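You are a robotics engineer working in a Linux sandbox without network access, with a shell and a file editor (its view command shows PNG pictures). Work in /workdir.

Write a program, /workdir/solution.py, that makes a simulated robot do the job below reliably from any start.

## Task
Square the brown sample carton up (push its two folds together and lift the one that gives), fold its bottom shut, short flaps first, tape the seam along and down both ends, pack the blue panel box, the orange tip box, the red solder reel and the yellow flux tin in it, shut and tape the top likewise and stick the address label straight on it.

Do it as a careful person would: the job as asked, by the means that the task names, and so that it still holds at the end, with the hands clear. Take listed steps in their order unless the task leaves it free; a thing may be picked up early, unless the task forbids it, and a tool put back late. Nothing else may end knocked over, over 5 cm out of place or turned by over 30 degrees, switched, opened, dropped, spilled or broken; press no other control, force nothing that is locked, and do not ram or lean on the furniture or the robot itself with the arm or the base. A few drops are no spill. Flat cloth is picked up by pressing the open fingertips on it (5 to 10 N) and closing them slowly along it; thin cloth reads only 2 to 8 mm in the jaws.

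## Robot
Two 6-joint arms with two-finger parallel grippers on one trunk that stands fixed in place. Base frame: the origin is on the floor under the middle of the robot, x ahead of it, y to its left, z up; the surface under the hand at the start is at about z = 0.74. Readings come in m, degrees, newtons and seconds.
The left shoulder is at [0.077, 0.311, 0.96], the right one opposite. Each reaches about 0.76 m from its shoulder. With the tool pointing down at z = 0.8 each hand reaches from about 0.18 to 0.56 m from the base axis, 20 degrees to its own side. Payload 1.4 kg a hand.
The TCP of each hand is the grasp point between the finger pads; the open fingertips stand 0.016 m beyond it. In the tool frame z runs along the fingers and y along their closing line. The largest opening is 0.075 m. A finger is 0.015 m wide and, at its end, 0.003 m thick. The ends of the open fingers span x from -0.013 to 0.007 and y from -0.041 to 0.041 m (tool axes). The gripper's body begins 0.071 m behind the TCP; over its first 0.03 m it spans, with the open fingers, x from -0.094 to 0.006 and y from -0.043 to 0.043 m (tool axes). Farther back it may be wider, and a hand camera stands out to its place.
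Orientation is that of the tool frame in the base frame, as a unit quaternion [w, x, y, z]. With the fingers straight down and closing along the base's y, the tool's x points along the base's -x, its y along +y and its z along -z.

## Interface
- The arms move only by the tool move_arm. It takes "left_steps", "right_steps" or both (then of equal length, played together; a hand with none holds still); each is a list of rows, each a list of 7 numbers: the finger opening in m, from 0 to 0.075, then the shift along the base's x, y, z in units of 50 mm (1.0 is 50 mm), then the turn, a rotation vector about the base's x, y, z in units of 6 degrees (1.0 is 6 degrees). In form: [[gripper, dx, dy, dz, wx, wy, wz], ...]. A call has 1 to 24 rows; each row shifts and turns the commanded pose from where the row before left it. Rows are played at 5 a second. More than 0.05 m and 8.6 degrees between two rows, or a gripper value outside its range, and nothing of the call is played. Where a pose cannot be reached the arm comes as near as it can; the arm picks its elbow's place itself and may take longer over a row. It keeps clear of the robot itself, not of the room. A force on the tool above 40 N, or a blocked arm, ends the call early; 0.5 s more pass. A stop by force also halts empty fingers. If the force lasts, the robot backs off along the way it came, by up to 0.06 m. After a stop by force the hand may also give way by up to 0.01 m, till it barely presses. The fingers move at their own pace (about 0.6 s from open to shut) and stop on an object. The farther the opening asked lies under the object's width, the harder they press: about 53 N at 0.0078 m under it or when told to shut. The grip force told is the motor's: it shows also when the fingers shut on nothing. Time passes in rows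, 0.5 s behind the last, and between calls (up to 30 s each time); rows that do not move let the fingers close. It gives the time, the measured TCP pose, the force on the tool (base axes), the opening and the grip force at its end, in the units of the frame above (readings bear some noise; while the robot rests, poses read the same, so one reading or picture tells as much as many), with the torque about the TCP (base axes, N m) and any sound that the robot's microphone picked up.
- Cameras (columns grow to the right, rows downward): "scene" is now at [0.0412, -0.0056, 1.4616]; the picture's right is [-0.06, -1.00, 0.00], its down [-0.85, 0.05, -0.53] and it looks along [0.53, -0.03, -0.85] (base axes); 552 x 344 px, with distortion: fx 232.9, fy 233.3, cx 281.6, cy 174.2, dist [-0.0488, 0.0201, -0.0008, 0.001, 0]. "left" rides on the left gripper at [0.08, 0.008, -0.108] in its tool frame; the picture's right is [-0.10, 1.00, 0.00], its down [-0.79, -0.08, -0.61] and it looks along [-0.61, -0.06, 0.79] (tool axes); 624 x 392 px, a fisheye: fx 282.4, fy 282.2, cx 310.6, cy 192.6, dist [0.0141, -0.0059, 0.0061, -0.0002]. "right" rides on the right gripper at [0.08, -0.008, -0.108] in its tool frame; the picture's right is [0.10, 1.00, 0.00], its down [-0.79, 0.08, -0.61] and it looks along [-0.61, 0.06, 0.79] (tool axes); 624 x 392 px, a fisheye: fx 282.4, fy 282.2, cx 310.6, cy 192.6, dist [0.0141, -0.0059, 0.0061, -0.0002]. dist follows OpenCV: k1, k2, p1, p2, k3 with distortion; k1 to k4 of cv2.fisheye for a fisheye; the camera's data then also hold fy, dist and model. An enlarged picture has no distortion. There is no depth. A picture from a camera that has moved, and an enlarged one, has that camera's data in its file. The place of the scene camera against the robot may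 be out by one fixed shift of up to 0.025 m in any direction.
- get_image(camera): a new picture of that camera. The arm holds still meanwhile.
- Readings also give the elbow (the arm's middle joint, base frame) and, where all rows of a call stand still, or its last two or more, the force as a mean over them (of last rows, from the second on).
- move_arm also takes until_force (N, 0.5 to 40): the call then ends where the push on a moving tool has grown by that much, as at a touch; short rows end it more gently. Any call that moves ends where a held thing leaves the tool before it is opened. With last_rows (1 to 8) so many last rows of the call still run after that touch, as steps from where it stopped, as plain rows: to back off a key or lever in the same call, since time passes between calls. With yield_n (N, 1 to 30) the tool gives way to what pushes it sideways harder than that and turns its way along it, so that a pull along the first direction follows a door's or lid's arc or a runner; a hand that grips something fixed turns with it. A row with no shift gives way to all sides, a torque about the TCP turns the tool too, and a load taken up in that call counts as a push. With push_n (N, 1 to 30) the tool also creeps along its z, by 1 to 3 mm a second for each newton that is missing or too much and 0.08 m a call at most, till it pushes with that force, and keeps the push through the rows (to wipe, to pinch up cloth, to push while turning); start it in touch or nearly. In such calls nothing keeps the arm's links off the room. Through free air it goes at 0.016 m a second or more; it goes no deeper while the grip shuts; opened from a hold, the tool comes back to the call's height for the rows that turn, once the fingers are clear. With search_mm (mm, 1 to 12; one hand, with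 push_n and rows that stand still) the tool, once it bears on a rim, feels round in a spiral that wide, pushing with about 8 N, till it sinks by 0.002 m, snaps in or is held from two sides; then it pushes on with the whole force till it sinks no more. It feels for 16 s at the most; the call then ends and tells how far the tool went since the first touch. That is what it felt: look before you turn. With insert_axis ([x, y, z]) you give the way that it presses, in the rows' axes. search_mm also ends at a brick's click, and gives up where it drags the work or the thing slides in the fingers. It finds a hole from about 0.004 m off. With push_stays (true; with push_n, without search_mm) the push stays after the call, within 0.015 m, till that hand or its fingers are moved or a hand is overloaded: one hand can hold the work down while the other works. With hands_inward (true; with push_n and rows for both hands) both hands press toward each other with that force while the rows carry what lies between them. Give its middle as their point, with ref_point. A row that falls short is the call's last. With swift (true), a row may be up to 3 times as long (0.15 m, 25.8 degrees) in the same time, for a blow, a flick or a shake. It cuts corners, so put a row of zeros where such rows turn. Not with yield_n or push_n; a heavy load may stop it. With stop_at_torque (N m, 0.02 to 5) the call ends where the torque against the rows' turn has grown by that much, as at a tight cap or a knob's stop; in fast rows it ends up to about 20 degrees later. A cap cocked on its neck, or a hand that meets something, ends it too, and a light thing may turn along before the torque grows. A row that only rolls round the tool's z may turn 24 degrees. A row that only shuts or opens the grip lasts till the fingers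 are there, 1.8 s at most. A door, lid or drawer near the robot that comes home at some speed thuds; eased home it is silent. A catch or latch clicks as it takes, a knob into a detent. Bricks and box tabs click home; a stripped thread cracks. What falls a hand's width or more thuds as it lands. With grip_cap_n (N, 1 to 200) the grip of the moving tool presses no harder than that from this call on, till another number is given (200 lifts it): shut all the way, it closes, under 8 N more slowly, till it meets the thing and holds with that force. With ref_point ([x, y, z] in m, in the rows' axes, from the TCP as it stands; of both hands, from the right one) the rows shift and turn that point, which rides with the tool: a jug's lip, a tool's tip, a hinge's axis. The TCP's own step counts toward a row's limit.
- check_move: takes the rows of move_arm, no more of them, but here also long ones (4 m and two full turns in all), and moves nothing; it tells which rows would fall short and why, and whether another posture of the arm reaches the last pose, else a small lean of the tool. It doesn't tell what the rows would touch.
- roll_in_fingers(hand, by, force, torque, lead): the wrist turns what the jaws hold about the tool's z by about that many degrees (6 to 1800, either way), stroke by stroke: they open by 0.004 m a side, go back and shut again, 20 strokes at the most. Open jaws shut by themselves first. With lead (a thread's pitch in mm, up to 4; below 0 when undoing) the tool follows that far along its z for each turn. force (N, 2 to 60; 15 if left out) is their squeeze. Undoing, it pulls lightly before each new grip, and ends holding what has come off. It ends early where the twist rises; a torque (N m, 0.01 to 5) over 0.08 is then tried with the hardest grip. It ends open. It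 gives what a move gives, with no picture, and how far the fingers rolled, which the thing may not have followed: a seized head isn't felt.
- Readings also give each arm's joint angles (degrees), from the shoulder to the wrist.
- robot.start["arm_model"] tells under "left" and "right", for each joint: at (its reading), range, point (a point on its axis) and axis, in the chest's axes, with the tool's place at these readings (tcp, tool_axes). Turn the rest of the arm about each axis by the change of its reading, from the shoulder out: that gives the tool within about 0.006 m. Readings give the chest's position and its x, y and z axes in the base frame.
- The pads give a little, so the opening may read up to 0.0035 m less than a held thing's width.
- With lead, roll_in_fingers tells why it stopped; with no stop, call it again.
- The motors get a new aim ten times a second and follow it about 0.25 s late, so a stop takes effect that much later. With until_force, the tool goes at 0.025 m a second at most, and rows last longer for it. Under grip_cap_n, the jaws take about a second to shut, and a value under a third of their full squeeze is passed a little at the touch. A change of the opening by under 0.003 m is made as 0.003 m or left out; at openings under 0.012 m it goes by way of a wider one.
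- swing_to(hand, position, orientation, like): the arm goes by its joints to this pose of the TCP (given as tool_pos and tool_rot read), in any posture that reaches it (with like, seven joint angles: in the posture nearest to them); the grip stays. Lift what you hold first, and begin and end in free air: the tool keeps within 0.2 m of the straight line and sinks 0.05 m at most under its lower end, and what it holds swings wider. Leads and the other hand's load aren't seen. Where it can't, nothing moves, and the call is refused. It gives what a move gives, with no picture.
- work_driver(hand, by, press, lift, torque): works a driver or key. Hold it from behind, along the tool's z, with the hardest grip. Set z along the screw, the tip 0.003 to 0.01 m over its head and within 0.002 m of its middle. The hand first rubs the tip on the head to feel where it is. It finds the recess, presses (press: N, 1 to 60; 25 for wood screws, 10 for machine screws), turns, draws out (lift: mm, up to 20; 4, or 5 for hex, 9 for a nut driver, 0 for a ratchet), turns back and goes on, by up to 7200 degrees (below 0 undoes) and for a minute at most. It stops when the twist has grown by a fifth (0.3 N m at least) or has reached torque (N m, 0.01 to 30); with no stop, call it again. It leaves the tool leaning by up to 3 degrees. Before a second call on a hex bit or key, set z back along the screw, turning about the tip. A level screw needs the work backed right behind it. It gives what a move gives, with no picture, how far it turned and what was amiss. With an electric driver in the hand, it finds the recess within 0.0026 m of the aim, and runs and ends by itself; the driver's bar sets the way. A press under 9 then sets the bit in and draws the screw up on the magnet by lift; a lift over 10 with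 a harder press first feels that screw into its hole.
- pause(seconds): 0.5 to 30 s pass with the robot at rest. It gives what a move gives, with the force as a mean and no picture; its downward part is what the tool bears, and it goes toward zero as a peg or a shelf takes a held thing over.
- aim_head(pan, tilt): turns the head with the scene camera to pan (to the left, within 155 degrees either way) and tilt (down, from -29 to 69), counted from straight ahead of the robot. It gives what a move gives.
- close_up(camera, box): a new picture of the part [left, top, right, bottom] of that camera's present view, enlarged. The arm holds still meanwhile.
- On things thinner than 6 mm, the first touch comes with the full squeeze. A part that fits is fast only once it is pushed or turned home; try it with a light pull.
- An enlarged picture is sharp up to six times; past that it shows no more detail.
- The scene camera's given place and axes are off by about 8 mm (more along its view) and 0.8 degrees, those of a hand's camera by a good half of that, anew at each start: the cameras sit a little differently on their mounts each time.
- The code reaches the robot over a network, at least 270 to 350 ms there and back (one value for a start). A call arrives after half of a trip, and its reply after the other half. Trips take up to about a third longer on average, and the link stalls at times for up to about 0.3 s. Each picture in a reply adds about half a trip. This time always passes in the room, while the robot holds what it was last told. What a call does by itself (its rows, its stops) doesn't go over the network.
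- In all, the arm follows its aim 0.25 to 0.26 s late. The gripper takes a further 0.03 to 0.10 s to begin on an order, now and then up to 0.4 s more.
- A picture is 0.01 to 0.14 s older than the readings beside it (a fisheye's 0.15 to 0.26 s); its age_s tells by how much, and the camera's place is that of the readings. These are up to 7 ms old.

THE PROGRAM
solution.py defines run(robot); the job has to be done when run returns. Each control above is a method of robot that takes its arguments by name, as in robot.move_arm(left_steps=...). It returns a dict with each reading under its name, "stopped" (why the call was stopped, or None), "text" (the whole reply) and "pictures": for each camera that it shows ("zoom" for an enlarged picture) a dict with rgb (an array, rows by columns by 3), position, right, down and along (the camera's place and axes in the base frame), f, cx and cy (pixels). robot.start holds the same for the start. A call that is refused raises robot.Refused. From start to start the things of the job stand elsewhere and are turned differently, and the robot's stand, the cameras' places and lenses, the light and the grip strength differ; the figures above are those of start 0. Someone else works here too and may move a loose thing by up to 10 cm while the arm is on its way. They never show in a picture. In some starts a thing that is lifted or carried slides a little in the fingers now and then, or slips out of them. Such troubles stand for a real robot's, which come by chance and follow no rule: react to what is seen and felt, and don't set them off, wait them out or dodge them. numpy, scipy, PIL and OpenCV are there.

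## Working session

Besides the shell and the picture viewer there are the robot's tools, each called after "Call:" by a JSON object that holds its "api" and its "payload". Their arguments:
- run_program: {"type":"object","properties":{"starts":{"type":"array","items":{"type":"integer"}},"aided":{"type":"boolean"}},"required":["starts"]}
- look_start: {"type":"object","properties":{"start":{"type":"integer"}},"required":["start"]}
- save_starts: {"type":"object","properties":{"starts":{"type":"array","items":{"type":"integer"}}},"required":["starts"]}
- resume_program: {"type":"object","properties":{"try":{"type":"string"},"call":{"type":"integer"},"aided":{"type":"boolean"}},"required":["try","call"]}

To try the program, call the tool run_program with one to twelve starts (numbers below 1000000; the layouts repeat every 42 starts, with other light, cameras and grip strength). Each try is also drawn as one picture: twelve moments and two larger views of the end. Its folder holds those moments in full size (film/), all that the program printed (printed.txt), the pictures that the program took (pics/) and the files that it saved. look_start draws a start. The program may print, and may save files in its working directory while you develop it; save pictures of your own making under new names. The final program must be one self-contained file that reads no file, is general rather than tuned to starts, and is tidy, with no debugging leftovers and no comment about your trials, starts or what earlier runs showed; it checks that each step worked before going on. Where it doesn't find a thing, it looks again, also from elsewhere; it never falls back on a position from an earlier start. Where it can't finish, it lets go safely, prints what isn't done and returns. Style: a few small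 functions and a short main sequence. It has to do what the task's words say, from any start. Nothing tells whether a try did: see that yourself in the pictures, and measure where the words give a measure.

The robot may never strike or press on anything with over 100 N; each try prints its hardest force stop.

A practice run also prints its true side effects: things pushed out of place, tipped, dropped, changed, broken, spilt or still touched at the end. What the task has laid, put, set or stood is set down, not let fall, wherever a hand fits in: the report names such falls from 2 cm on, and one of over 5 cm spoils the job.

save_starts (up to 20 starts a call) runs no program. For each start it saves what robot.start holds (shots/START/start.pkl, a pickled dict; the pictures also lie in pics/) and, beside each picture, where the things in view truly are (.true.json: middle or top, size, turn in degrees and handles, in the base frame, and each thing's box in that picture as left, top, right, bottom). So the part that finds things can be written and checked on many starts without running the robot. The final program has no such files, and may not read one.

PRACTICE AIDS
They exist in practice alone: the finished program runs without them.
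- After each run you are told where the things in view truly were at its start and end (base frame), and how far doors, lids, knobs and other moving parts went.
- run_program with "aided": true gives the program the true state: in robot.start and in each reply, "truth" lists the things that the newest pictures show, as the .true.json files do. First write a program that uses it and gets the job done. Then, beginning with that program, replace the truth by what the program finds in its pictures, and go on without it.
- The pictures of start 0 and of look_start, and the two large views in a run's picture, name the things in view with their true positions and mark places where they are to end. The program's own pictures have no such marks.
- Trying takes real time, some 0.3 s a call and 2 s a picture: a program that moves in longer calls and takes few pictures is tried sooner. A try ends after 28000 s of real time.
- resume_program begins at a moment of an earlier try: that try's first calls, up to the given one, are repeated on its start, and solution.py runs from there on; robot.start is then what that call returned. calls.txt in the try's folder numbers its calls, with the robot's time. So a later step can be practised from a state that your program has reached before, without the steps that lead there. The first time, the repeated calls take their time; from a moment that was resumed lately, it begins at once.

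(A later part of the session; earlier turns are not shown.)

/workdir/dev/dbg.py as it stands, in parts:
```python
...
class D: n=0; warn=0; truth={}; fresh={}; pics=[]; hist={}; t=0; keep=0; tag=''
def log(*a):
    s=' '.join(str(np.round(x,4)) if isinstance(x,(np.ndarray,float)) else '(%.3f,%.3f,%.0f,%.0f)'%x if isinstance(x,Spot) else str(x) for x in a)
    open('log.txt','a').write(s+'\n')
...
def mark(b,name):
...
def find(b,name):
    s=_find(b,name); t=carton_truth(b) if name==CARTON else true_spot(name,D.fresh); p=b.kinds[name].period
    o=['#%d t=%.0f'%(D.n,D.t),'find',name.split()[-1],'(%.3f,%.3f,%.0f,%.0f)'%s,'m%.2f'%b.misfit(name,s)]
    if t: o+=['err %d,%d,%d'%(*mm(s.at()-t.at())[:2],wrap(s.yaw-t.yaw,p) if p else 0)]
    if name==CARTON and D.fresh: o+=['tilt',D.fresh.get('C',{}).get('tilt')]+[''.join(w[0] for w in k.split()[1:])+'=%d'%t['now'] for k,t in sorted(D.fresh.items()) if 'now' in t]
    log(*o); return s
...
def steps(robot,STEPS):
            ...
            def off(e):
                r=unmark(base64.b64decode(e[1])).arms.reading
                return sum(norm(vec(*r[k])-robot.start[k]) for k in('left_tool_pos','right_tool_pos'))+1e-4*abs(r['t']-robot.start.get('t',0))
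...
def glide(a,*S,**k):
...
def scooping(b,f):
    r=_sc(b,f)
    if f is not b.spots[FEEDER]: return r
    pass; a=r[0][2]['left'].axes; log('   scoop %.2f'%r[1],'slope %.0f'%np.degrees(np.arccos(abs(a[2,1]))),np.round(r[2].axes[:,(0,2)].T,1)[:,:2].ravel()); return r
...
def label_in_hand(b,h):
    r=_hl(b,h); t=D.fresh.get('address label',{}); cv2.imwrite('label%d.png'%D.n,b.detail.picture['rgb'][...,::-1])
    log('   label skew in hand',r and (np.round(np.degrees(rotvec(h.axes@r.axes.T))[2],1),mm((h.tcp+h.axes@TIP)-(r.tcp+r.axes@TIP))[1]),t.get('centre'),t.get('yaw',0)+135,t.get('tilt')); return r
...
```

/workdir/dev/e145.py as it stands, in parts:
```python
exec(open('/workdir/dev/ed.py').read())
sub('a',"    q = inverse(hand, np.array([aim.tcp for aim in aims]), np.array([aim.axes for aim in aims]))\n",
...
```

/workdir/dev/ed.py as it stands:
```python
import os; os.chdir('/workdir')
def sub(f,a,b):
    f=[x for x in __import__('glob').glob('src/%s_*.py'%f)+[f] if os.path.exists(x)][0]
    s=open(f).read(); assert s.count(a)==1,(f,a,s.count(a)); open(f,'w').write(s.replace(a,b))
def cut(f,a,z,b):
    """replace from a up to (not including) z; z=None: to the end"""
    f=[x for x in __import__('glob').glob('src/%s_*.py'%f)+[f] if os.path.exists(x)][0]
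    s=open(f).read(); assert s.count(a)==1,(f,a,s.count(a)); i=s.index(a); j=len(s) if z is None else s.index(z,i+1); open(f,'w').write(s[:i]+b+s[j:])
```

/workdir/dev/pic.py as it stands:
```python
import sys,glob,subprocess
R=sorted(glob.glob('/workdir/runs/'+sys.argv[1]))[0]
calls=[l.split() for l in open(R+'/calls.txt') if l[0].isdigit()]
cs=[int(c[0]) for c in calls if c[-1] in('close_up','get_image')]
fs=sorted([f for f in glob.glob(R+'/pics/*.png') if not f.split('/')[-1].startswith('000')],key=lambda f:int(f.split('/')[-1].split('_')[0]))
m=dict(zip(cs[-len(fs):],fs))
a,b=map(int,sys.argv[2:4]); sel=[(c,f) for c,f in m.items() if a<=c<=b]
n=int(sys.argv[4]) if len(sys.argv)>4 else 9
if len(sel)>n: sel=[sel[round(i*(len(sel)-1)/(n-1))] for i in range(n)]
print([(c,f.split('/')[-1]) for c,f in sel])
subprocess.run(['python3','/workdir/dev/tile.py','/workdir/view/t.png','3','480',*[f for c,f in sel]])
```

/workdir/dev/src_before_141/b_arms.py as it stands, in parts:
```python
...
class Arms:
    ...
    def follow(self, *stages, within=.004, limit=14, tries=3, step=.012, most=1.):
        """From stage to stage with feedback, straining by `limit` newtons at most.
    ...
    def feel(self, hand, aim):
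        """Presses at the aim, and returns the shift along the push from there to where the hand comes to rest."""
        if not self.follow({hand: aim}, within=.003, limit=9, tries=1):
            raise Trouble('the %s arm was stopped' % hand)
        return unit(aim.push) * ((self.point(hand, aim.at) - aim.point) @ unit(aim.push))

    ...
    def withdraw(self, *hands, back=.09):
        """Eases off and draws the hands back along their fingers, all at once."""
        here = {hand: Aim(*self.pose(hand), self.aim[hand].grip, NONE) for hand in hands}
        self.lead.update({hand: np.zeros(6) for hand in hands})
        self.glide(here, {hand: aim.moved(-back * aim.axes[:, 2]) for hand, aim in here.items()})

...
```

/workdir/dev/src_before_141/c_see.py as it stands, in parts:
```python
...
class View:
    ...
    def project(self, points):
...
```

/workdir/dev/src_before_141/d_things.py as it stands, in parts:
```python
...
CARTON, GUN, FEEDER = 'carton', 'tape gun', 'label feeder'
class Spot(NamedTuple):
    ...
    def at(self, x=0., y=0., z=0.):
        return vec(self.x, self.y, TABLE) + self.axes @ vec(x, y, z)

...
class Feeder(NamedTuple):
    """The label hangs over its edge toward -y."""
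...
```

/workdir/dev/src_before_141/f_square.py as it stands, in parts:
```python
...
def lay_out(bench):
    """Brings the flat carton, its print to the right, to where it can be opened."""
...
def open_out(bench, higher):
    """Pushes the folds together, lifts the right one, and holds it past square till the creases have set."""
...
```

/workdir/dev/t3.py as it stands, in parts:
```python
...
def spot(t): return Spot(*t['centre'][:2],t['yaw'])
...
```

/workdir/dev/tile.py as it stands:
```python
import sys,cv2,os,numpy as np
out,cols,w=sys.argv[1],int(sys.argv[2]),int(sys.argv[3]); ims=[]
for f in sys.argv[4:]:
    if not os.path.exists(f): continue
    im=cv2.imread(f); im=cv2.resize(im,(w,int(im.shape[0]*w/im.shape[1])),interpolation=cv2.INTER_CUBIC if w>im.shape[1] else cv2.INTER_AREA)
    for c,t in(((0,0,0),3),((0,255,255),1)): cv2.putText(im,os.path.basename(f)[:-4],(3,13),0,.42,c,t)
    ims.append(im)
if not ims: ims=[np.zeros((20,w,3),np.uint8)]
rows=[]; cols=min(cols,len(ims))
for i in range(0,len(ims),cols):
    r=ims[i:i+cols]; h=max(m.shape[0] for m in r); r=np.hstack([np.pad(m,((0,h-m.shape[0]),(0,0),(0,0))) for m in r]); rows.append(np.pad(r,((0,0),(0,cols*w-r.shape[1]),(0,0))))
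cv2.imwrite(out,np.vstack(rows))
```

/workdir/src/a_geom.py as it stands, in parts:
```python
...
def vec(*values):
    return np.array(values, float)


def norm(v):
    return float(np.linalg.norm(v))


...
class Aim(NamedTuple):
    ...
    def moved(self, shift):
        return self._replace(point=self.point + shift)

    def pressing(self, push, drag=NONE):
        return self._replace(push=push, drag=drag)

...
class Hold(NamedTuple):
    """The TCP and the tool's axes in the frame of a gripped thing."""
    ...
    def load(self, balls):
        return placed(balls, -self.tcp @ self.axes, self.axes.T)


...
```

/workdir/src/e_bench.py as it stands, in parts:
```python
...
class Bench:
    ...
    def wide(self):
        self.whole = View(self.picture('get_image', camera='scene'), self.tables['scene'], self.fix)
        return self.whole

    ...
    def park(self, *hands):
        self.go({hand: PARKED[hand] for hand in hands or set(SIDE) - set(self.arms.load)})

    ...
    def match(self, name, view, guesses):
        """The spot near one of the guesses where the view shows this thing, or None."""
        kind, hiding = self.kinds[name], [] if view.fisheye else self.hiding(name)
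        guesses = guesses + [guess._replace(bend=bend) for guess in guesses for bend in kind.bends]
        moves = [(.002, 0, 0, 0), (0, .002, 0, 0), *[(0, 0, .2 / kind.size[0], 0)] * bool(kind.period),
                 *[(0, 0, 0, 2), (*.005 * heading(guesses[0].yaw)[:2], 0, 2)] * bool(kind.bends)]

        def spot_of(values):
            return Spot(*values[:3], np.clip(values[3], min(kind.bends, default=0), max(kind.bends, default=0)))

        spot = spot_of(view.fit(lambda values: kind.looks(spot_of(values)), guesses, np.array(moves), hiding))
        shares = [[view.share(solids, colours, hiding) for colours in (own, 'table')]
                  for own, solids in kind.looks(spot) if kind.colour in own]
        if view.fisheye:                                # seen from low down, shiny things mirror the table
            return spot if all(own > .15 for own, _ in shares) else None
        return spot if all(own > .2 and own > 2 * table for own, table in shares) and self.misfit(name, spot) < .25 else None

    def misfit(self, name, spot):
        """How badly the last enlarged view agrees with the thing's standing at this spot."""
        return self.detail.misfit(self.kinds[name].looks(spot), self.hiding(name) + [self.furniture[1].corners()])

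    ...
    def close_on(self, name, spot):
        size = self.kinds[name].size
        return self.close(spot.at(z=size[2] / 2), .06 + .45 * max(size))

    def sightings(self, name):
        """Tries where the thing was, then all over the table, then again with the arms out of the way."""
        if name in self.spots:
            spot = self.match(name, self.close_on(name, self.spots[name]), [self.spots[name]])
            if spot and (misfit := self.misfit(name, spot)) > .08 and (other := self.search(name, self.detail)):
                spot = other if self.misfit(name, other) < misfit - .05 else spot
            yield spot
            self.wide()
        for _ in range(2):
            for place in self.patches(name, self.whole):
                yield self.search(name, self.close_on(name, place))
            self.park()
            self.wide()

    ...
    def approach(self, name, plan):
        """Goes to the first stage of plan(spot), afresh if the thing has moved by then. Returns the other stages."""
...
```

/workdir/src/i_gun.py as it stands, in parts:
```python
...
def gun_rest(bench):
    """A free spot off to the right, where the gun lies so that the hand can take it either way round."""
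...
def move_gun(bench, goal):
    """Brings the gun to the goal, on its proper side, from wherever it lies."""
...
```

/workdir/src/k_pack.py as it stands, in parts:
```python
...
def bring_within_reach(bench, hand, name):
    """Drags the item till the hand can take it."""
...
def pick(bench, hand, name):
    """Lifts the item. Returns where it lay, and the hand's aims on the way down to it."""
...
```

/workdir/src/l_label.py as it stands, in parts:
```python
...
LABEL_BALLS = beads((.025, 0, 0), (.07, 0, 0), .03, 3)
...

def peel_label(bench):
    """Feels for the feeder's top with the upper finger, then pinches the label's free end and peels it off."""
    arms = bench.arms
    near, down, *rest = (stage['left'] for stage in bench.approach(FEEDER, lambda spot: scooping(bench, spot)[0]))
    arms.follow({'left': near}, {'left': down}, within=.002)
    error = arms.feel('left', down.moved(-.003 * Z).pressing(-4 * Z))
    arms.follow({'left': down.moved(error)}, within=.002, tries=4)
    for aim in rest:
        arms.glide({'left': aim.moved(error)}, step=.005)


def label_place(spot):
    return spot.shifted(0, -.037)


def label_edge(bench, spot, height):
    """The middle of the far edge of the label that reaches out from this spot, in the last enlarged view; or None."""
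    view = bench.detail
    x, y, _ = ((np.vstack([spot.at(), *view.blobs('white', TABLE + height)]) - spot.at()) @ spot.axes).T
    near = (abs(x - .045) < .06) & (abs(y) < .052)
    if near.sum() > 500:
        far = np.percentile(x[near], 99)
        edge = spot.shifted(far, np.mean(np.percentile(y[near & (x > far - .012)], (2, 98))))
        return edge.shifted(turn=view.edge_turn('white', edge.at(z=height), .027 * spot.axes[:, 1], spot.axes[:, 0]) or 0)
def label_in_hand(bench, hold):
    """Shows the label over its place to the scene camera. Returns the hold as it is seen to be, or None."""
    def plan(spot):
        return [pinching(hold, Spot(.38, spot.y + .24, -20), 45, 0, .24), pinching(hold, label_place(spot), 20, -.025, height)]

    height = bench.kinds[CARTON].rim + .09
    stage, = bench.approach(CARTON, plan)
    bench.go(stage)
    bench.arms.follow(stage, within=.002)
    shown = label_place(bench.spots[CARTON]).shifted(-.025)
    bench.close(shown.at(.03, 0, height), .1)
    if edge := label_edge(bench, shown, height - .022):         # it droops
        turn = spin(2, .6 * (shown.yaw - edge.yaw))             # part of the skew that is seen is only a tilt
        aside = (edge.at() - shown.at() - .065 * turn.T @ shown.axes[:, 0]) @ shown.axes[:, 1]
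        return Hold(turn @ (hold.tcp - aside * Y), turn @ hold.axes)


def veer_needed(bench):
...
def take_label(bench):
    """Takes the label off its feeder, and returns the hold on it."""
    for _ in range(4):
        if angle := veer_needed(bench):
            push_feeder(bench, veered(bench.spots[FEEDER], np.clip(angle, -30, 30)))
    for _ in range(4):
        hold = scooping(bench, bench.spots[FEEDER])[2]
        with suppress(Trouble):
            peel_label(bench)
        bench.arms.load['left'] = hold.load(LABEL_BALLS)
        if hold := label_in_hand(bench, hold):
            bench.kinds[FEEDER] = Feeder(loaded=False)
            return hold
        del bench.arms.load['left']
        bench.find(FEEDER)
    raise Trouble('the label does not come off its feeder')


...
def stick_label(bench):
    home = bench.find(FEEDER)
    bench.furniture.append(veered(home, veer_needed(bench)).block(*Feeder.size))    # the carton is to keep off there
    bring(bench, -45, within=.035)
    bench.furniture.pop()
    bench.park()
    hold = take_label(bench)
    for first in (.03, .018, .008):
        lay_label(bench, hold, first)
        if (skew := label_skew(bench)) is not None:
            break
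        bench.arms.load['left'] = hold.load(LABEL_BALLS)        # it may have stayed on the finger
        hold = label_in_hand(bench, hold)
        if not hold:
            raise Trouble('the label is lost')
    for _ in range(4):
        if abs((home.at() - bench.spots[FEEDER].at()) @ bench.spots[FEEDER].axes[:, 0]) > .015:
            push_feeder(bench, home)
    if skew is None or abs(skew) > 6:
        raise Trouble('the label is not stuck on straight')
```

```bash
cd /workdir; cat src/f_square.py; sed -n '/== aside/,$p' runs/145_start25/log.txt | cut -c1-200 | head -70
```

```text
# ---------------------------------------------------------------- squaring the carton up

SLIDE = (37, 100), (0, .1)


def flat_room(bench, spot):
    """How far the flat carton would lie from the nearest thing."""
    grid = np.array(list(product(np.linspace(-.186, .186, 13), np.linspace(-.123, .123, 9), [.01])))
    return bench.room(spot.at() + grid @ spot.axes.T, CARTON)


def at_fold(hand, spot, angle, lean, tilt):
    """The left fingertips at the foot of the opening carton, or the right ones astride its upper right edge.

    The carton slides to the right as it opens, to leave room for its walls to lean over.
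    """
    spot = spot.shifted(np.interp(angle, *SLIDE) - np.interp(spot.bend, *SLIDE))
    inward, away = SIDE[hand] * spot.axes[:, 0], spot.axes[:, 1]
    camera = unit(inward * np.sign(tilt) * np.interp(angle, (16, 50), (.14, 0)) - away)     # the lowest corner leads
    if hand == 'left':
        axes = leaning(camera, tilt, inward, np.interp(angle, (16, 50, 75, 112), (max(lean, 23), 23, 27, 52)))
        return touching(spot.at(-.111, -.01, np.interp(angle, (16, 37, 75), (0, .005, .008))), axes, -Z)
    axes = leaning(camera, tilt, inward, np.interp(angle, (9, 37), (lean, 14)))
    width = np.interp(angle, (37, 87), (.06, .028))
    return Aim(spot.at(.112 + .153 * cos(angle), -.01, .002 + .153 * sin(angle)), axes, width,
               TIP + vec(.007 * np.sign(tilt), -width / 2, 0))


def at_folds(bench, spot):
    """The easiest way for both hands to open the carton; it begins just beside the folds."""
    def way(hand, *style):
        beside = at_fold(hand, spot, spot.bend, *style).moved(-SIDE[hand] * .013 * spot.axes[:, 0])
        angles = (75, 100, 112) if hand == 'left' else (75, 110, 135)
        return [aim.moved(.004 * Z) for aim in (beside, *(at_fold(hand, spot, angle, *style) for angle in angles))]
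    return together(way, bench.obstacles(CARTON), (34, 24, 14), (12, -12, 24, 36))


def place_to_open(bench):
    """The spot near the flat carton's own that leaves most room for it and the hands."""
    spot = bench.spots[CARTON]
    spots = [Spot(x, y, yaw) for x in np.arange(max(.3, bench.near + .1), .53, .02)
             for y in np.arange(-.12, .13, .015) for yaw in range(-115, -59, 10)]

    def score(goal):
        halfway = flat_room(bench, spot.toward(goal, .5))
        on_table = min(goal.at(.2)[0], goal.at(-.2)[0]) - bench.near - .06
        return min(flat_room(bench, goal) / .02, 1) + min(halfway / .04, 0) + min(on_table / .02, 0) - (
            goal.apart(spot) + 1.5 * abs(goal.x - .41) + ((goal.yaw + 83) / 45) ** 2)

    spots = sorted([spot] * int(abs(spot.yaw + 85) < 30) + spots, key=score)[-120:]
    return max(spots, key=lambda goal: score(goal) + 2 * min(at_folds(bench, goal.shifted(-.075))[1], .6) + .1 * (goal is spot))


def drag_flat(bench, goal):
    """Two fingertips press on the flat carton and slide it toward the goal."""
    def plan(spot):
        end = spot.toward(goal, min(1, 60 / (abs(goal.yaw - spot.yaw) + 1)))
        across = heading(-90 - (end.yaw - spot.yaw) / 2 - spot.yaw)[:2] * vec(.11, .08)
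        ahead = heading(-spot.yaw)[:2] * np.clip(.36 - spot.x, 0, .09)

        def way(hand, tilt, turn):
            axes = leaning(heading(180 - SIDE[hand] * turn), tilt)
            place = np.clip(ahead - SIDE[hand] * across, (-.16, -.1), (.16, .1))
            aims = [touching(spot.toward(end, part).at(*place, .008), axes, -Z) for part in (0, .33, .67, 1)]
            pull = unit(aims[-1].point - aims[0].point + 1e-6)
            return [aims[0].moved(.05 * Z), aims[0].pressing(-5 * Z), *(aim.pressing(2 * pull - 5 * Z) for aim in aims[1:]),
                    aims[-1].moved(.05 * Z)]
        return together(way, bench.obstacles(CARTON), (10, 25), (20, 50, 80))[0]

    spot = bench.spots[CARTON]
    bench.arms.stroke(*bench.approach(CARTON, plan))
    bench.spots[CARTON] = spot.toward(goal, min(1, 60 / (abs(goal.yaw - spot.yaw) + 1)))
    bench.find(CARTON)


def lay_out(bench):
    """Brings the flat carton, its print to the right, to where it can be opened."""
    if isinstance(bench.kinds[CARTON], Tube):
        bench.kinds[CARTON], bench.spots[CARTON] = Flat(), bench.spots[CARTON].shifted(.075)._replace(bend=0)
    spot = bench.find(CARTON)
    plain = [bench.detail.share([spot.shifted(turn=turn).box((.04, .17), (-.025, .025), (.007, .008)).corners()], 'card')
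             for turn in (0, 180)]
    if plain[0] > plain[1]:
        bench.spots[CARTON] = spot._replace(yaw=wrap(spot.yaw + 270) - 90)
    for _ in range(6):
        goal = place_to_open(bench)
        if goal.apart(bench.spots[CARTON]) < .012:
            break
        drag_flat(bench, goal)
    bench.kinds[CARTON], bench.spots[CARTON] = Tube(), bench.spots[CARTON].shifted(-.075)


def feel_folds(bench, higher):
    """Puts the fingertips on the folds, and returns a function that gives their aims as the carton opens.

    A flat carton gives only if it is pushed right at its creases, so their height is taken from the table by touch.
    """
    def plan(spot):
        stages, _, chosen = at_folds(bench, spot._replace(bend=spot.bend * (spot.bend > 18)))
        styles.update(chosen)
        return [{hand: aim.moved(height * Z) for hand, aim in stages[0].items()} for height in (.06, .01, -.013)]

    def stage(angle, part=1.):
        """The right hand presses along the wall that it lifts, and the left one bears that."""
        press = part * np.interp(angle, (10, 25, 50, 75, 100), (18, 13, 9, 5.5, 4))
        lift = part * np.interp(angle, (0, 55), (0, 4.5))
        push, drag = spot.axes @ vec(cos(angle), 0, sin(angle)) * -press, spot.axes @ vec(-sin(angle), 0, cos(angle)) * lift
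        left, right = (at_fold(hand, spot, angle, *styles[hand]).moved(rises[hand] * Z) for hand in SIDE)
        return {'left': left.pressing(NONE, -push - drag),
                'right': right.pressing(push, drag)}

    arms, styles = bench.arms, {}
    near, down = bench.approach(CARTON, plan)
    arms.follow(near, within=.003)
    arms.glide(down, step=.004)
    spot = bench.spots[CARTON]
    spot = bench.spots[CARTON] = spot.shifted(-.013)._replace(bend=spot.bend if spot.bend > 18 else 2)
    along = spot.axes[:, 0]
    rises = {hand: arms.point(hand, down[hand].at)[2] - TABLE + rise for hand, rise in zip(SIDE, higher)}
    if spot.bend > 2:
        rises['right'] = -.006
    tips = stage(spot.bend, 0)
    arms.follow({'left': tips['left']}, within=.0015, tries=1 + 3 * (higher[0] > 0))
    arms.follow({'right': tips['right'].moved(.026 * along)}, within=.0015, tries=4)
    arms.glide({'right': tips['right'].moved(-.008 * along)}, step=.004)
    return stage


def open_out(bench, higher):
    """Pushes the folds together, lifts the right one, and holds it past square till the creases have set."""
    def slack(angle, part=1.):
        """Goes on to this angle, and tells how much farther apart the fingertips are than they should be."""
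        tips = stage(angle, part)
        if angle < 40:
            arms.glide(tips, step=.005)
        else:
            arms.follow(tips, within=.008, tries=2, step=.006)
        read = [arms.point(hand, aim.at) for hand, aim in tips.items()]
        return norm(read[0] - read[1]) - norm(tips['left'].point - tips['right'].point)

    def gives():
        if slack(spot.bend, .35) < -.032 or (held := slack(spot.bend, .65)) < -.04:
            return False
        return all(-.03 < slack(angle) - held < .011 + .025 * (angle > 40) for angle in
                   (5, 9, 16, 25, 37, 50, 63, 75, 87, 100, 112) if angle > spot.bend)

    arms, stage = bench.arms, feel_folds(bench, higher)
    spot = bench.spots[CARTON]
    if gives():
        spot = bench.spots[CARTON] = spot.shifted(SLIDE[1][1] - np.interp(spot.bend, *SLIDE))._replace(bend=112)
        arms.glide({'left': arms.aim['left'].pressing(NONE).moved(spot.axes @ vec(-.06, 0, .045))})
        bench.park('left')
        for angle in (120, 127, 131):
            arms.follow({'right': stage(angle)['right']}, within=.008, limit=5, tries=2, step=.008)
        arms.wait(30)
        for angle in (124, 112, 100, 90, 84):
            arms.follow({'right': stage(angle, 0)['right']}, tries=1, step=.008)
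    arms.glide({hand: arms.aim[hand].pressing(NONE) for hand in SIDE}, step=.008)
    for hand in 'right', 'left':
        arms.glide({hand: arms.aim[hand].moved(spot.axes @ vec(-SIDE[hand] * .015, 0, .05))})
    bench.find(CARTON)


def square_up(bench):
    for higher in (0, 0), (.0045, -.0015), (0, -.002), (0, .002), (.0025, 0), (.0065, -.003), (0, .003), (0, 0):
        if bench.spots[CARTON].bend < 18:
            lay_out(bench)
        open_out(bench, higher)
        if bench.spots[CARTON].bend > 72:
            return
    raise Trouble('the carton does not open')
== aside  call 145  t=263
#146 t=263 find carton (0.425,-0.129,-99,0) m0.01 err 0,-1,0 tilt 0 bbf=0 btf=0 bw=178 rbf=0 rtf=0 rw=2
#149 t=278 find carton (0.425,-0.129,-99,0) m0.01 err 0,-1,0 tilt 0 bbf=0 btf=0 bw=178 lbf=0 ltf=0 lw=2 rbf=0 rtf=0 rw=2
#152 t=286 find carton (0.420,-0.117,-86,0) m0.01 err 0,-1,0 tilt 0 bbf=0 bw=178 fbf=0 lbf=0 ltf=0 lw=2 rbf=0 rtf=0 rw=2
#155 t=296 find carton (0.412,-0.042,-86,2) m0.03 err -2,0,0 tilt 0 bbf=0 bw=178 lbf=0 ltf=0 lw=2 rbf=0 rtf=0 rw=2
  ! 168 move_arm ['stopped in row 4 (right hand): the held thing left the tool']
#170 t=322 find carton (0.426,-0.071,-83,10) m0.04 err 6,-5,3 tilt 11 bbf=0 btf=0 bw=178 lbf=0 lw=2 rbf=0 rtf=0 rw=2
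#171 t=322 find carton (0.439,-0.152,-82,0) m0.09 err 15,-11,4 tilt 11 bbf=0 btf=0 bw=178 lbf=0 lw=2 rbf=0 rtf=0 rw=2
#175 t=331 find carton (0.423,-0.061,-84,2) m0.03 err -3,5,0 tilt 0 bw=178 fbf=0 lbf=0 ltf=0 lw=2 rbf=0 rtf=0 rw=2
   moved carton 21 0.099
#178 t=334 find carton (0.424,-0.067,-84,2) m0.03 err -2,-1,0 tilt 0 bbf=0 bw=178 lbf=0 ltf=0 lw=2 rbf=0 rtf=0 rw=2
#193 t=360 find carton (0.427,-0.066,-85,2) m0.03 err -2,-2,0 tilt 0 bbf=0 btf=0 bw=178 lbf=0 lw=2 rbf=0 rtf=0 rw=2
#194 t=360 find carton (0.435,-0.140,-85,0) m0.01 err 1,-1,0 tilt 0 bbf=0 btf=0 bw=178 lbf=0 lw=2 rbf=0 rtf=0 rw=2
#197 t=367 find carton (0.427,-0.065,-85,2) m0.03 err -2,-1,0 tilt 0 bbf=0 bw=178 lbf=0 ltf=0 lw=2 rbf=0 rtf=0 rw=2
  ! 211 move_arm ['stopped in row 11 (left hand): the arm was blocked (hand on something outside)']
#215 t=399 find carton (0.429,-0.048,-87,2) m0.03 err -2,0,0 tilt 0 bw=178 fbf=0 lbf=0 ltf=0 lw=2 rbf=0 rtf=0 rw=2
#216 t=399 find carton (0.435,-0.124,-87,0) m0.01 err 0,-1,0 tilt 0 bw=178 fbf=0 lbf=0 ltf=0 lw=2 rbf=0 rtf=0 rw=2
#221 t=408 find carton (0.429,-0.050,-87,2) m0.03 err -2,-2,0 tilt 0 btf=0 bw=178 lbf=0 ltf=0 lw=2 rbf=0 rtf=0 rw=2
  ! 242 move_arm ['stopped in row 8 (left hand): the force on the tool passed its limit at 40 N']
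#246 t=455 find carton (0.426,-0.115,-82,30) m0.02 err 0,-1,1 tilt 0 bbf=0 btf=0 bw=146 fbf=0 ftf=0 lbf=0 ltf=0 lw=33 rw=33
#251 t=461 find carton (0.425,-0.112,-82,30) m0.03 err -1,2,1 tilt 0 bbf=0 btf=0 bw=146 lbf=0 ltf=0 lw=33 rbf=0 rtf=0 rw=33
#266 t=483 find carton (0.425,-0.099,-84,32) m0.03 err 0,-1,1 tilt 0 bbf=0 btf=0 bw=145 lbf=0 ltf=0 lw=34 rbf=0 rtf=0 rw=34
#269 t=485 find carton (0.425,-0.094,-83,30) m0.03 err 0,4,1 tilt 0 bbf=0 btf=0 bw=145 lbf=0 ltf=0 lw=34 rbf=0 rtf=0 rw=34
#281 t=504 find carton (0.423,-0.073,-85,30) m0.03 err -1,2,1 tilt 0 bbf=0 btf=0 bw=146 lbf=0 ltf=0 lw=33 rbf=0 rtf=0 rw=33
#284 t=507 find carton (0.423,-0.073,-85,30) m0.03 err -1,2,1 tilt 0 bbf=0 btf=0 bw=146 lbf=0 ltf=0 lw=33 rtf=0 rw=33
  ! 293 move_arm ['stopped in row 7 (left hand): the arm was blocked (hand on something outside)']
#301 t=542 find carton (0.365,-0.015,-75,2) m0.01 err -3,6,0 tilt 0 bw=177 fbf=0 ftf=0 lbf=0 ltf=0 lw=2 rtf=0 rw=2
#302 t=542 find carton (0.387,-0.094,-75,0) m0.00 err 0,0,0 tilt 0 bw=177 fbf=0 ftf=0 lbf=0 ltf=0 lw=2 rtf=0 rw=2
#307 t=554 find carton (0.388,-0.095,-74,0) m0.01 err 1,-2,0 tilt 0 bbf=0 bw=176 ftf=0 lbf=0 ltf=0 lw=3 rbf=0 rtf=0 rw=3
#310 t=561 find carton (0.398,-0.109,-90,0) m0.01 err 0,-2,0 tilt 0 bbf=0 btf=0 bw=176 lbf=0 ltf=0 lw=3 rbf=0 rtf=0 rw=3
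#313 t=567 find carton (0.398,-0.109,-90,0) m0.01 err 0,-2,0 tilt 0 bbf=0 btf=0 bw=176 lbf=0 ltf=0 lw=3 rbf=0 rtf=0 rw=3
#315 t=573 find carton (0.395,-0.103,-84,0) m0.01 err 1,-2,1 tilt 0 bbf=0 bw=176 ftf=0 lbf=0 ltf=0 lw=3 rbf=0 rtf=0 rw=3
#318 t=583 find carton (0.385,-0.026,-84,2) m0.02 err -2,1,1 tilt 0 btf=0 bw=176 lbf=0 ltf=0 lw=3 rbf=0 rtf=0 rw=3
#330 t=603 find carton (0.385,-0.024,-84,10) m0.02 err -1,1,1 tilt 0 bbf=0 btf=0 bw=166 lbf=0 lw=14 rbf=0 rtf=0 rw=14
Traceback (most recent call last):
  File "solution.py", line 2371, in steps
    D.tag=name; D.b=b; f(b); mark(b,name)
                       ~^^^
  File "solution.py", line 2482, in g
    f(b); shot(b,.17)
    ~^^^
  File "solution.py", line 1246, in square_up
    raise Trouble('the carton does not open')
<run_path>.Trouble: the carton does not open

real 578 sim 603 calls 330
```

```bash
cd /workdir; python3 dev/pic.py 145_start25 150 331 20; sed -n '220,247p' runs/145_start25/calls.txt | tr '\n' ';'; head -12 runs/145_start25/log.txt | cut -c1-150
```

```text
[(152, '182_zoom.png'), (155, '186_zoom.png'), (171, '203_zoom.png'), (175, '208_zoom.png'), (178, '211_zoom.png'), (194, '228_zoom.png'), (197, '232_zoom.png'), (215, '251_zoom.png'), (221, '258_zoom.png'), (246, '285_zoom.png'), (251, '290_zoom.png'), (266, '306_zoom.png'), (281, '321_zoom.png'), (284, '325_zoom.png'), (301, '343_zoom.png'), (307, '349_zoom.png'), (310, '352_zoom.png'), (313, '356_zoom.png'), (318, '361_zoom.png'), (330, '374_zoom.png')]
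220 408.5 s swing_to;221 408.8 s close_up;222 410.8 s move_arm;223 411.8 s move_arm;224 413.8 s move_arm;225 415.0 s move_arm;226 416.2 s move_arm;227 417.1 s move_arm;228 419.8 s move_arm;229 422.5 s move_arm;230 425.1 s move_arm;231 427.5 s move_arm;232 428.7 s move_arm;233 431.1 s move_arm;234 434.1 s move_arm;235 437.3 s move_arm;236 438.9 s move_arm;237 440.7 s move_arm;238 442.4 s move_arm;239 443.7 s move_arm;240 446.4 s move_arm;241 447.6 s move_arm;242 449.8 s move_arm;243 451.6 s move_arm;244 453.2 s move_arm;245 454.8 s move_arm;246 455.1 s close_up;247 457.0 s move_arm;#26 t=46 find gun (0.468,-0.407,10,0) m0.02 err -1,-1,0
#27 t=46 find carton (0.425,-0.129,-99,0) m0.01 err 0,-1,0 tilt 0 bbf=0 btf=0 bw=178 rbf=0
#28 t=46 find feeder (0.478,0.191,-100,0) m0.17 err 0,1,0
#29 t=46 find box (0.674,-0.101,-109,0) m0.11 err -2,-2,0
#30 t=46 find box (0.602,-0.565,-180,0) m0.00 err -2,-2,0
#31 t=46 find reel (0.609,0.260,-90,0) m0.05 err -3,-1,0
#32 t=46 find tin (0.646,-0.211,-90,0) m0.00 err -2,-1,0
[-0.0046  0.0034 -0.0087  0.0022  0.0044 -0.0015] edges [ 275  964  467 -725]
== survey  call 32  t=46
#34 t=54 find gun (0.469,-0.407,10,0) m0.02 err 0,-1,0
   handle seen [ 0 -3]
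#49 t=78 find gun (0.317,-0.595,53,0) m0.00 err -3,-4,0
```

View /workdir/view/t.png

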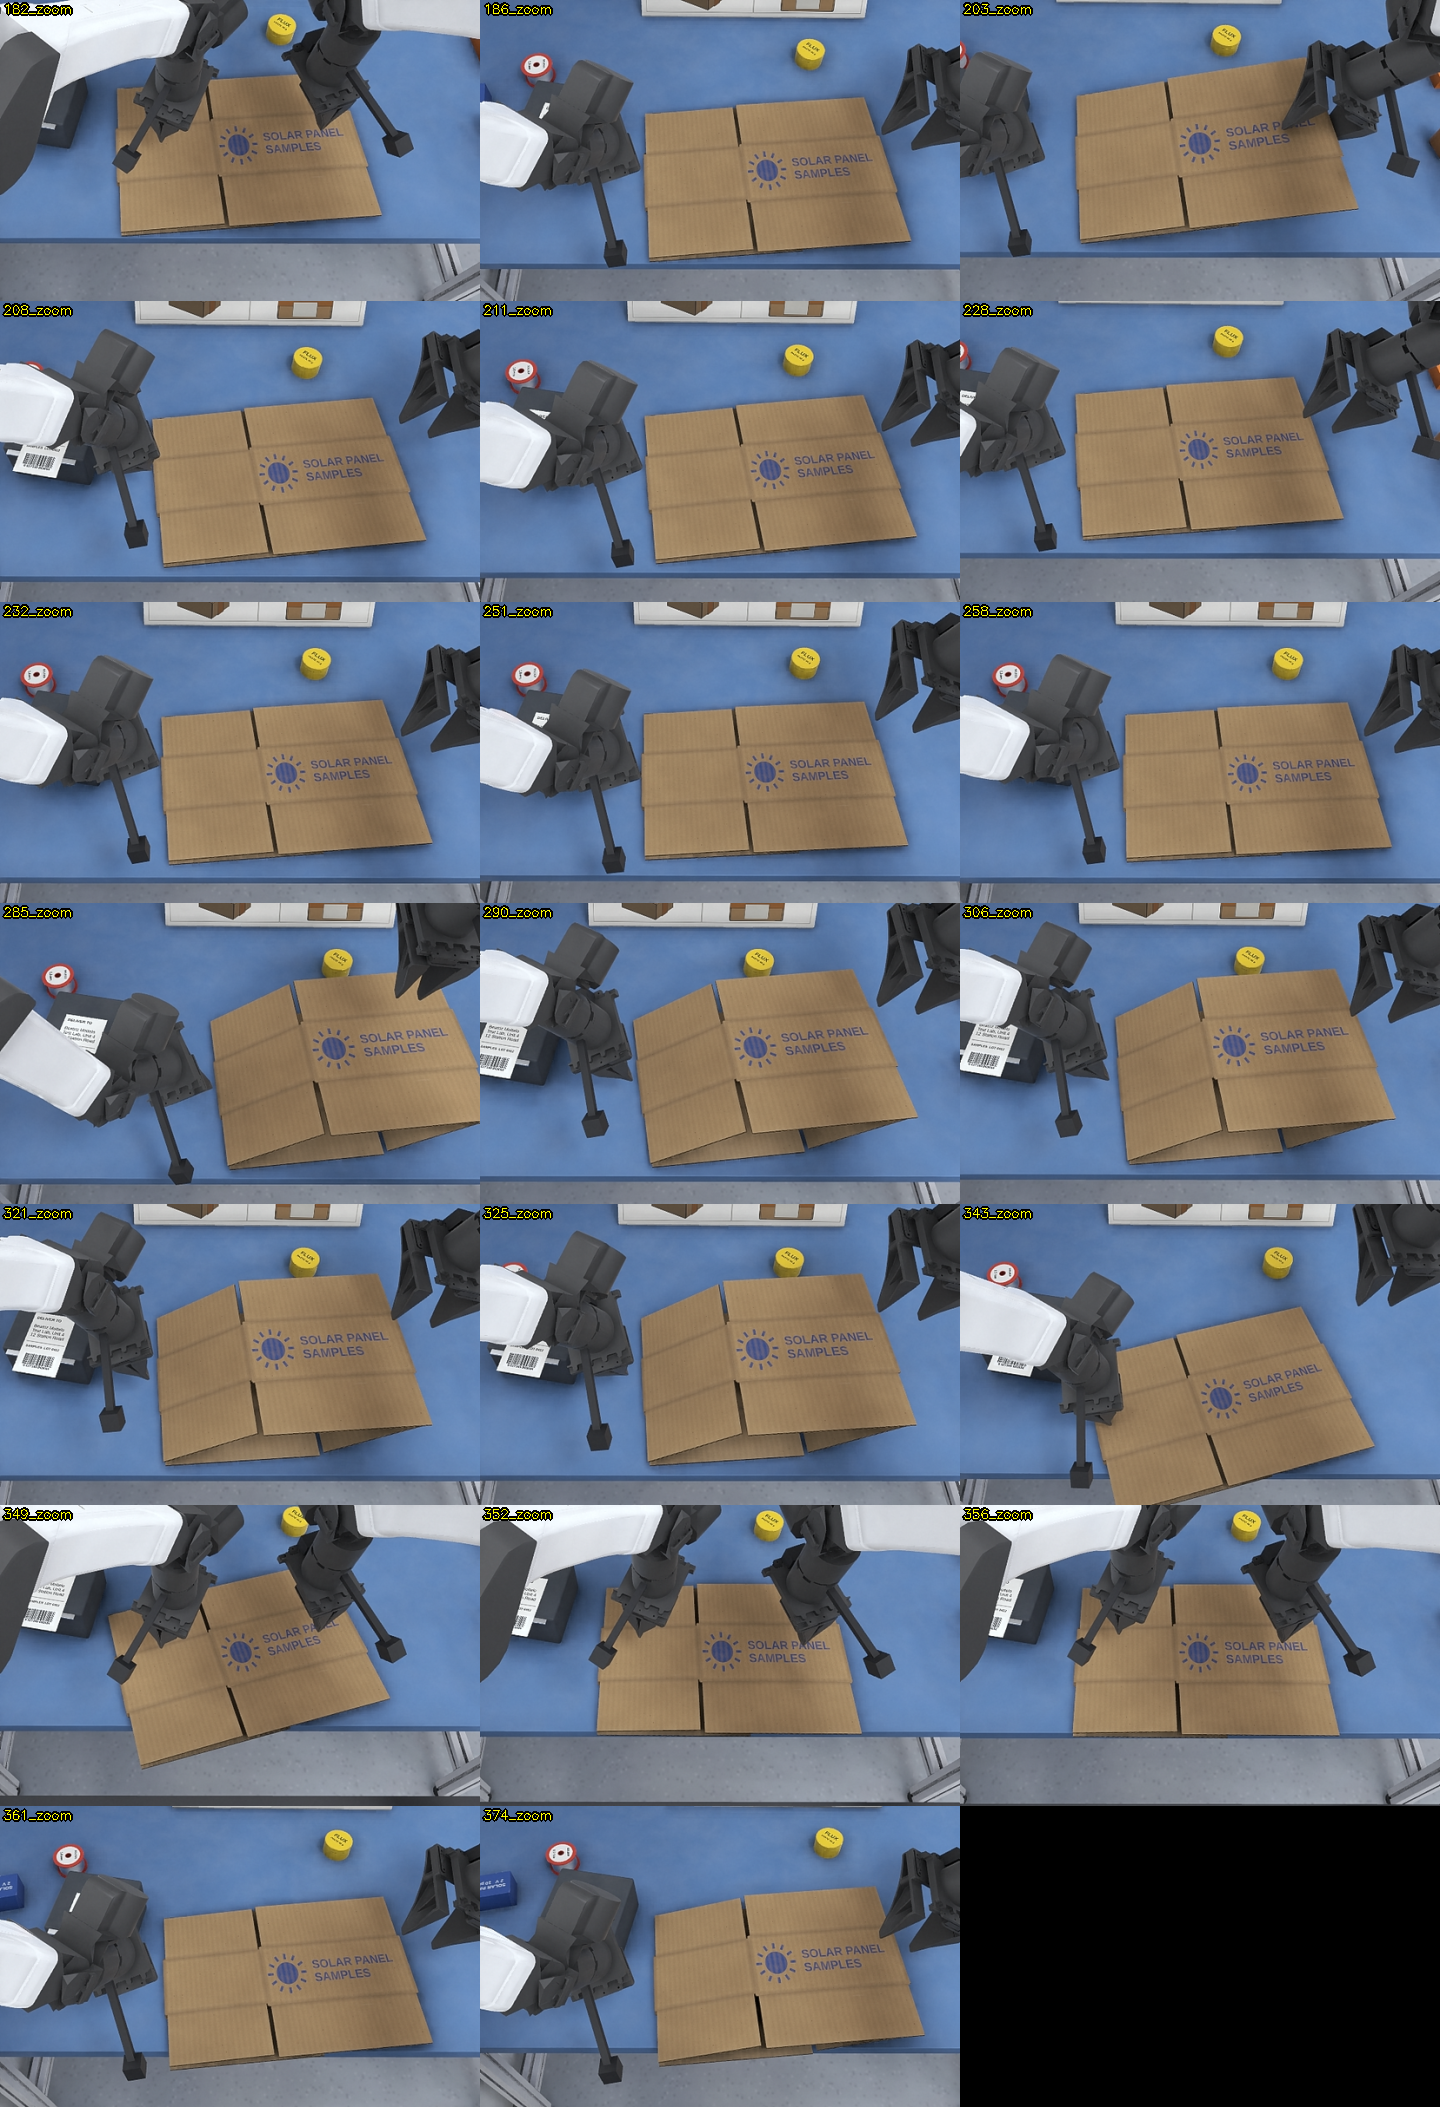

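```bash
cd /workdir; cat src/c_see.py | sed -n '1,135p'; sed -n '220,400p' dev/dbg.py; grep -h "find feeder" runs/145_start2[05678]/log.txt | awk '{print $1,$5}' | head -30
```

```text
# ---------------------------------------------------------------- seeing

# log(red / green) and log(blue / green), counted from the table's
HUES = {'table': (0, 0), 'blue': (-.12, .25), 'sheen': (.14, .1), 'grey': (.23, -.25), 'card': (.45, -.59),
        'tape': (.62, -.83), 'orange': (.78, -.96), 'red': (1.1, -.36), 'pink': (.6, -.22), 'yellow': (.36, -1.3)}
COLOURS = [*HUES, 'dark', 'white']
FINGERS = np.array([(x, s * y, z) for s in (1, -1) for x, y, z in
                    ((.007, .003, .016), (-.008, .003, .016), (.007, .023, -.05), (-.07, .023, -.05))])


def logs(picture):
    return np.log(cv2.GaussianBlur(picture['rgb'].astype(np.float32), (0, 0), .8) + 8)


def table_colour(picture):
    """The commonest bluish colour."""
    light = logs(picture)
    blueness = light[..., 2] - light[..., 0]
    return np.median(light[blueness > .75 * np.percentile(blueness, 93)], 0)


class View:
    """A picture sorted into colours, with its camera corrected by `fix` (a shift and a turn)."""

    def __init__(self, picture, table, fix=np.zeros(6)):
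        self.picture = picture
        self.correct(fix)
        self.matrix = np.array([[picture['f'], 0, picture['cx']], [0, picture.get('fy', picture['f']), picture['cy']],
                                [0, 0, 1]])
        self.dist = vec(*picture.get('dist', np.zeros(5)))
        self.fisheye = picture.get('model') == 'fisheye'
        self.cover = 0.                                 # how many pixels speak for the last fit
        light = logs(picture) - table
        self.hue = light[..., (0, 2)] - light[..., 1:2]
        self.colour = np.argmin([((self.hue - centre) ** 2).sum(-1) for centre in HUES.values()], 0)
        grey = self.colour == COLOURS.index('grey')
        self.colour[grey & (light[..., 1] < -.05)] = COLOURS.index('dark')
        self.colour[grey & (light[..., 1] > .3)] = COLOURS.index('white')

    def correct(self, fix):
        self.origin = self.picture['position'] + fix[:3]
        self.axes = cv2.Rodrigues(fix[3:])[0] @ np.column_stack([self.picture[k] for k in ('right', 'down', 'along')])

    def project(self, points):
        local = (points - self.origin) @ self.axes
        flat = local[..., :2] / np.maximum(local[..., 2:], .01)
        radius, k = np.linalg.norm(flat, axis=-1, keepdims=True) + 1e-9, self.dist
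        if self.fisheye:
            flat = flat / radius * np.arctan(radius) * np.polyval([*k[::-1], 1], np.arctan(radius) ** 2)
        else:
            flat = flat * (1 + k[0] * radius ** 2 + k[1] * radius ** 4)
        return flat * np.diag(self.matrix)[:2] + self.matrix[:2, 2]

    def on_level(self, pixels, z):
        """Where the pixels' rays meet the height z."""
        undistort = cv2.fisheye.undistortPoints if self.fisheye else cv2.undistortPoints
        flat = undistort(np.reshape(pixels, (-1, 1, 2)).astype(float), self.matrix, self.dist)[:, 0]
        rays = np.c_[flat, np.ones(len(flat))] @ self.axes.T
        return self.origin + rays * (z - self.origin[2]) / rays[:, 2:]

    def has(self, colours):
        return np.isin(self.colour, [COLOURS.index(name) for name in colours.split()])

    def draw(self, solids):
        """The mask of convex solids, each given by its corners."""
        mask = np.zeros(self.colour.shape, np.uint8)
        for corners in solids:
            pixels = np.clip(self.project(corners) * 16, -1e6, 1e6).astype(np.int32)
            cv2.fillConvexPoly(mask, cv2.convexHull(pixels), 1, shift=4)
        return mask

    def share(self, solids, colours, outside=()):
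        """How much of the solids' outline has these colours."""
        mask = self.draw(solids) > self.draw(outside)
        return self.has(colours)[mask].mean() if mask.any() else 0.

    def misfit(self, looks, outside):
        """The bare table inside the outline and the thing's colours just around it, against its colours inside."""
        inside = self.draw([solid for _, solids in looks for solid in solids])
        matt = self.draw([solid for colours, solids in looks if colours for solid in solids])
        around = cv2.dilate(inside, np.ones((int(inside.sum() ** .5 / 3) | 1,) * 2)) > inside | self.draw(outside)
        colours = set(' '.join(colours for colours, _ in looks).split())
        own = self.has(' '.join(colours - {'dark', 'grey', 'white'} or colours - {'dark'} or colours))
        return (self.has('table')[matt > 0].sum() + own[around].sum()) / (own[inside > 0].sum() + 1)

    def hue_at(self, points):
        return cv2.mean(self.hue, self.draw([Box(point, np.full(3, .003)).corners() for point in points]))[:2] * vec(1, 1)

    def blobs(self, colours, z, outside=()):
        """The patches of these colours as points at height z, the largest first."""
        mask = cv2.morphologyEx((self.has(colours) > self.draw(outside)).astype(np.uint8), cv2.MORPH_OPEN, np.ones((2, 2)))
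        count, labels, stats, _ = cv2.connectedComponentsWithStats(mask)
        order = 1 + np.argsort(-stats[1:, cv2.CC_STAT_AREA])
        return [self.on_level(np.argwhere(labels == i)[:, ::-1], z) for i in order[:8] if stats[i, cv2.CC_STAT_AREA] > 8]

    def edge_turn(self, colours, middle, along, out):
        """How far the outline of these colours is turned against the level edge from middle - along to middle + along."""
        places, offsets = np.linspace(-1, 1, 41), np.arange(-.014, .014, .0005)
        pixels = self.project(middle + places[:, None, None] * along + offsets[:, None] * out).astype(np.float32)
        own = cv2.remap(self.has(colours).astype(np.float32), pixels, None, cv2.INTER_LINEAR)
        reach = offsets[np.cumsum(own - .3, 1).argmax(1)]
        seen = abs(reach) < .012
        if seen.sum() > 15:
            return np.degrees(theilslopes(reach[seen], places[seen])[0]) / np.cross(along, out)[2]

    def fit(self, looks, guesses, moves, outside=()):
        """The values for which looks(values), a list of (colours, solids), covers its colours best."""
        other = np.where(self.has('table'), -1, -.2)
        worth = {colours: np.where(self.has(colours) > self.draw(outside), 1, other * bool(colours)).astype(np.float32)
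                 for colours, _ in looks(guesses[0])}

        def score(values):
            total, covered = 0., np.zeros(self.colour.shape, np.uint8)
            for colours, solids in looks(values):
                mask = cv2.subtract(self.draw(solids), covered)
                total += cv2.mean(worth[colours], mask)[0] * cv2.countNonZero(mask)
                covered |= mask
            return total

        def climb(values, sizes):
            best, start, most = score(values), values, 36 * np.abs(moves).max(0)
            for size in sizes:
                before = None
                while before != best:
                    before = best
                    for move in np.vstack([moves, -moves]) * size:
                        while (abs(values + move - start) <= most).all() and (tried := score(values + move)) > best:
                            best, values = tried, values + move
            return values, best

        guesses = sorted((vec(*guess) for guess in guesses), key=score)[-4:]
        rough, _ = max((climb(guess, (4, 2)) for guess in guesses), key=lambda found: found[1])
        values, self.cover = climb(rough, (1, .5, .25))
_sh=shear
def shear(b,s):
    r=_sh(b,s); log('   shear %.1f'%r); return r
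NAMES='aside square stand short long tape over pack short2 long2 tape2 label home'.split()
def shots(f):
    def g(b):
        f(b); shot(b,.17)
    return g
_ls=label_skew
def label_skew(b):
    r=_ls(b); t=D.fresh.get('address label'); c=carton_truth(b); r is None and log('   PRINT no label')
    log('   label skew',r,*(['true',mm((vec(*t['centre'])-c.at())@b.spots[CARTON].axes),'%.1f'%wrap(t['yaw']-D.fresh['C']['yaw'],90)] if t and c else [])); return r
#28 (0.340,0.353,-112,0)
#28 (0.478,0.191,-100,0)
#28 (0.453,0.226,-70,0)
#1114 (0.453,0.226,-70,0)
#1124 (0.452,0.226,-70,0)
#28 (0.330,0.332,-89,0)
#922 (0.330,0.332,-89,0)
#929 (0.434,-0.421,-144,0)
#936 (0.330,0.331,-90,0)
#939 (0.330,0.332,-89,0)
#28 (0.364,0.321,-90,0)
#1074 (0.364,0.321,-90,0)
#1078 (0.364,0.321,-90,0)
```

```bash
cd /workdir; rm -rf dev/src_before_146; cp -r src dev/src_before_146; python3 - <<'E'
exec(open('/workdir/dev/ed.py').read())
sub('c','''    def has(self, colours):''','''    def shows(self, point):
        return ((0 < self.project(point)) & (self.project(point) < self.colour.shape[::-1])).all()

    def has(self, colours):''')
sub('e','''        return spot if all(own > .2 and own > 2 * table for own, table in shares) and self.misfit(name, spot) < .25 else None
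''','''        plain = all(own > .2 and own > 2 * table for own, table in shares) and view.shows(spot.at())
        return spot if plain and self.misfit(name, spot) < .25 else None
''')
sub('e','''            yield spot
            self.wide()
''','''            yield spot
            if name == FEEDER:                          # it is as dark as the hands
                self.park()
            self.wide()
''')
cut('l','def peel_label(bench):','def label_place(spot):','''def peel_label(bench):
    """Feels for the feeder's top with the upper finger, pinches the label's free end and peels it off.

    Returns the hold, or None if the hand was stopped before it had the label.
    """
    def plan(spot):
        stages, _, holds[:] = scooping(bench, spot)
        return stages

    arms, holds = bench.arms, []
    near, down, *rest = (stage['left'] for stage in bench.approach(FEEDER, plan))
    arms.follow({'left': near}, {'left': down}, within=.002)
    try:
        error = arms.feel('left', down.moved(-.003 * Z).pressing(-4 * Z))
    except Trouble:
        return arms.withdraw('left')
    arms.follow({'left': down.moved(error)}, within=.002, tries=4)
    for aim in rest:
        arms.glide({'left': aim.moved(error)}, step=.005)
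    return Hold(*holds)


''')
sub('l','''        hold = scooping(bench, bench.spots[FEEDER])[2]
        with suppress(Trouble):
            peel_label(bench)
        bench.arms.load['left'] = hold.load(LABEL_BALLS)
        if hold := label_in_hand(bench, hold):
            bench.kinds[FEEDER] = Feeder(loaded=False)
            return hold
        del bench.arms.load['left']
        bench.find(FEEDER)
''','''        if (hold := peel_label(bench)) and (hold := label_in_hand(bench, hold)):
            bench.kinds[FEEDER] = Feeder(loaded=False)
            return hold
        bench.park()
        bench.find(FEEDER)
''')
sub('l','''    height = bench.kinds[CARTON].rim + .09
    stage, = bench.approach(CARTON, plan)
''','''    height = bench.kinds[CARTON].rim + .09
    bench.arms.load['left'] = hold.load(LABEL_BALLS)
    stage, = bench.approach(CARTON, plan)
''')
sub('l','''        return Hold(turn @ (hold.tcp - aside * Y), turn @ hold.axes)
''','''        return Hold(turn @ (hold.tcp - aside * Y), turn @ hold.axes)
    del bench.arms.load['left']
''')
sub('l','''        bench.arms.load['left'] = hold.load(LABEL_BALLS)        # it may have stayed on the finger
        hold = label_in_hand(bench, hold)
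''','''        hold = label_in_hand(bench, hold)                       # it may have stayed on the finger
''')
E
cat > dev/y2.py <<'E'
def which(b):
    f=b.spots[FEEDER]
    return min({20:(.340,.353),25:(.478,.191),26:(.453,.226),27:(.330,.332),28:(.364,.321)}.items(),key=lambda kv:norm(vec(*kv[1])-f[:2]))[0]
def trial(b):
    n=which(b); log('trial',n); D.joints=1
    if n in(25,26):
        b.gun_home,b.gun_rest=b.spots[GUN],gun_rest(b); move_gun(b,b.gun_rest); b.park(); b.find(CARTON); mark(b,'aside')
        lay_out(b)
        for higher in (0, 0), (.0045, -.0015), (0, -.002), (0, .002):
            if b.spots[CARTON].bend < 18: lay_out(b)
            log('--- open',higher); D.verbose=2
            open_out(b,higher); D.verbose=0
            if b.spots[CARTON].bend>72: return
    elif n==20:
        D.verbose=1; name='yellow flux tin'; bring_within_reach(b,'right',name); D.verbose=0; pick(b,'right',name)
    else:
        D.verbose=1; h=peel_label(b); D.verbose=0; b.close_on(FEEDER,b.spots[FEEDER]); log(h); log(D.fresh.get('address label'))
def run(robot): steps(robot,[('t',trial)])
E
dev/mk dev/dbg.py dev/y2.py
```

```text
04:40:46
```

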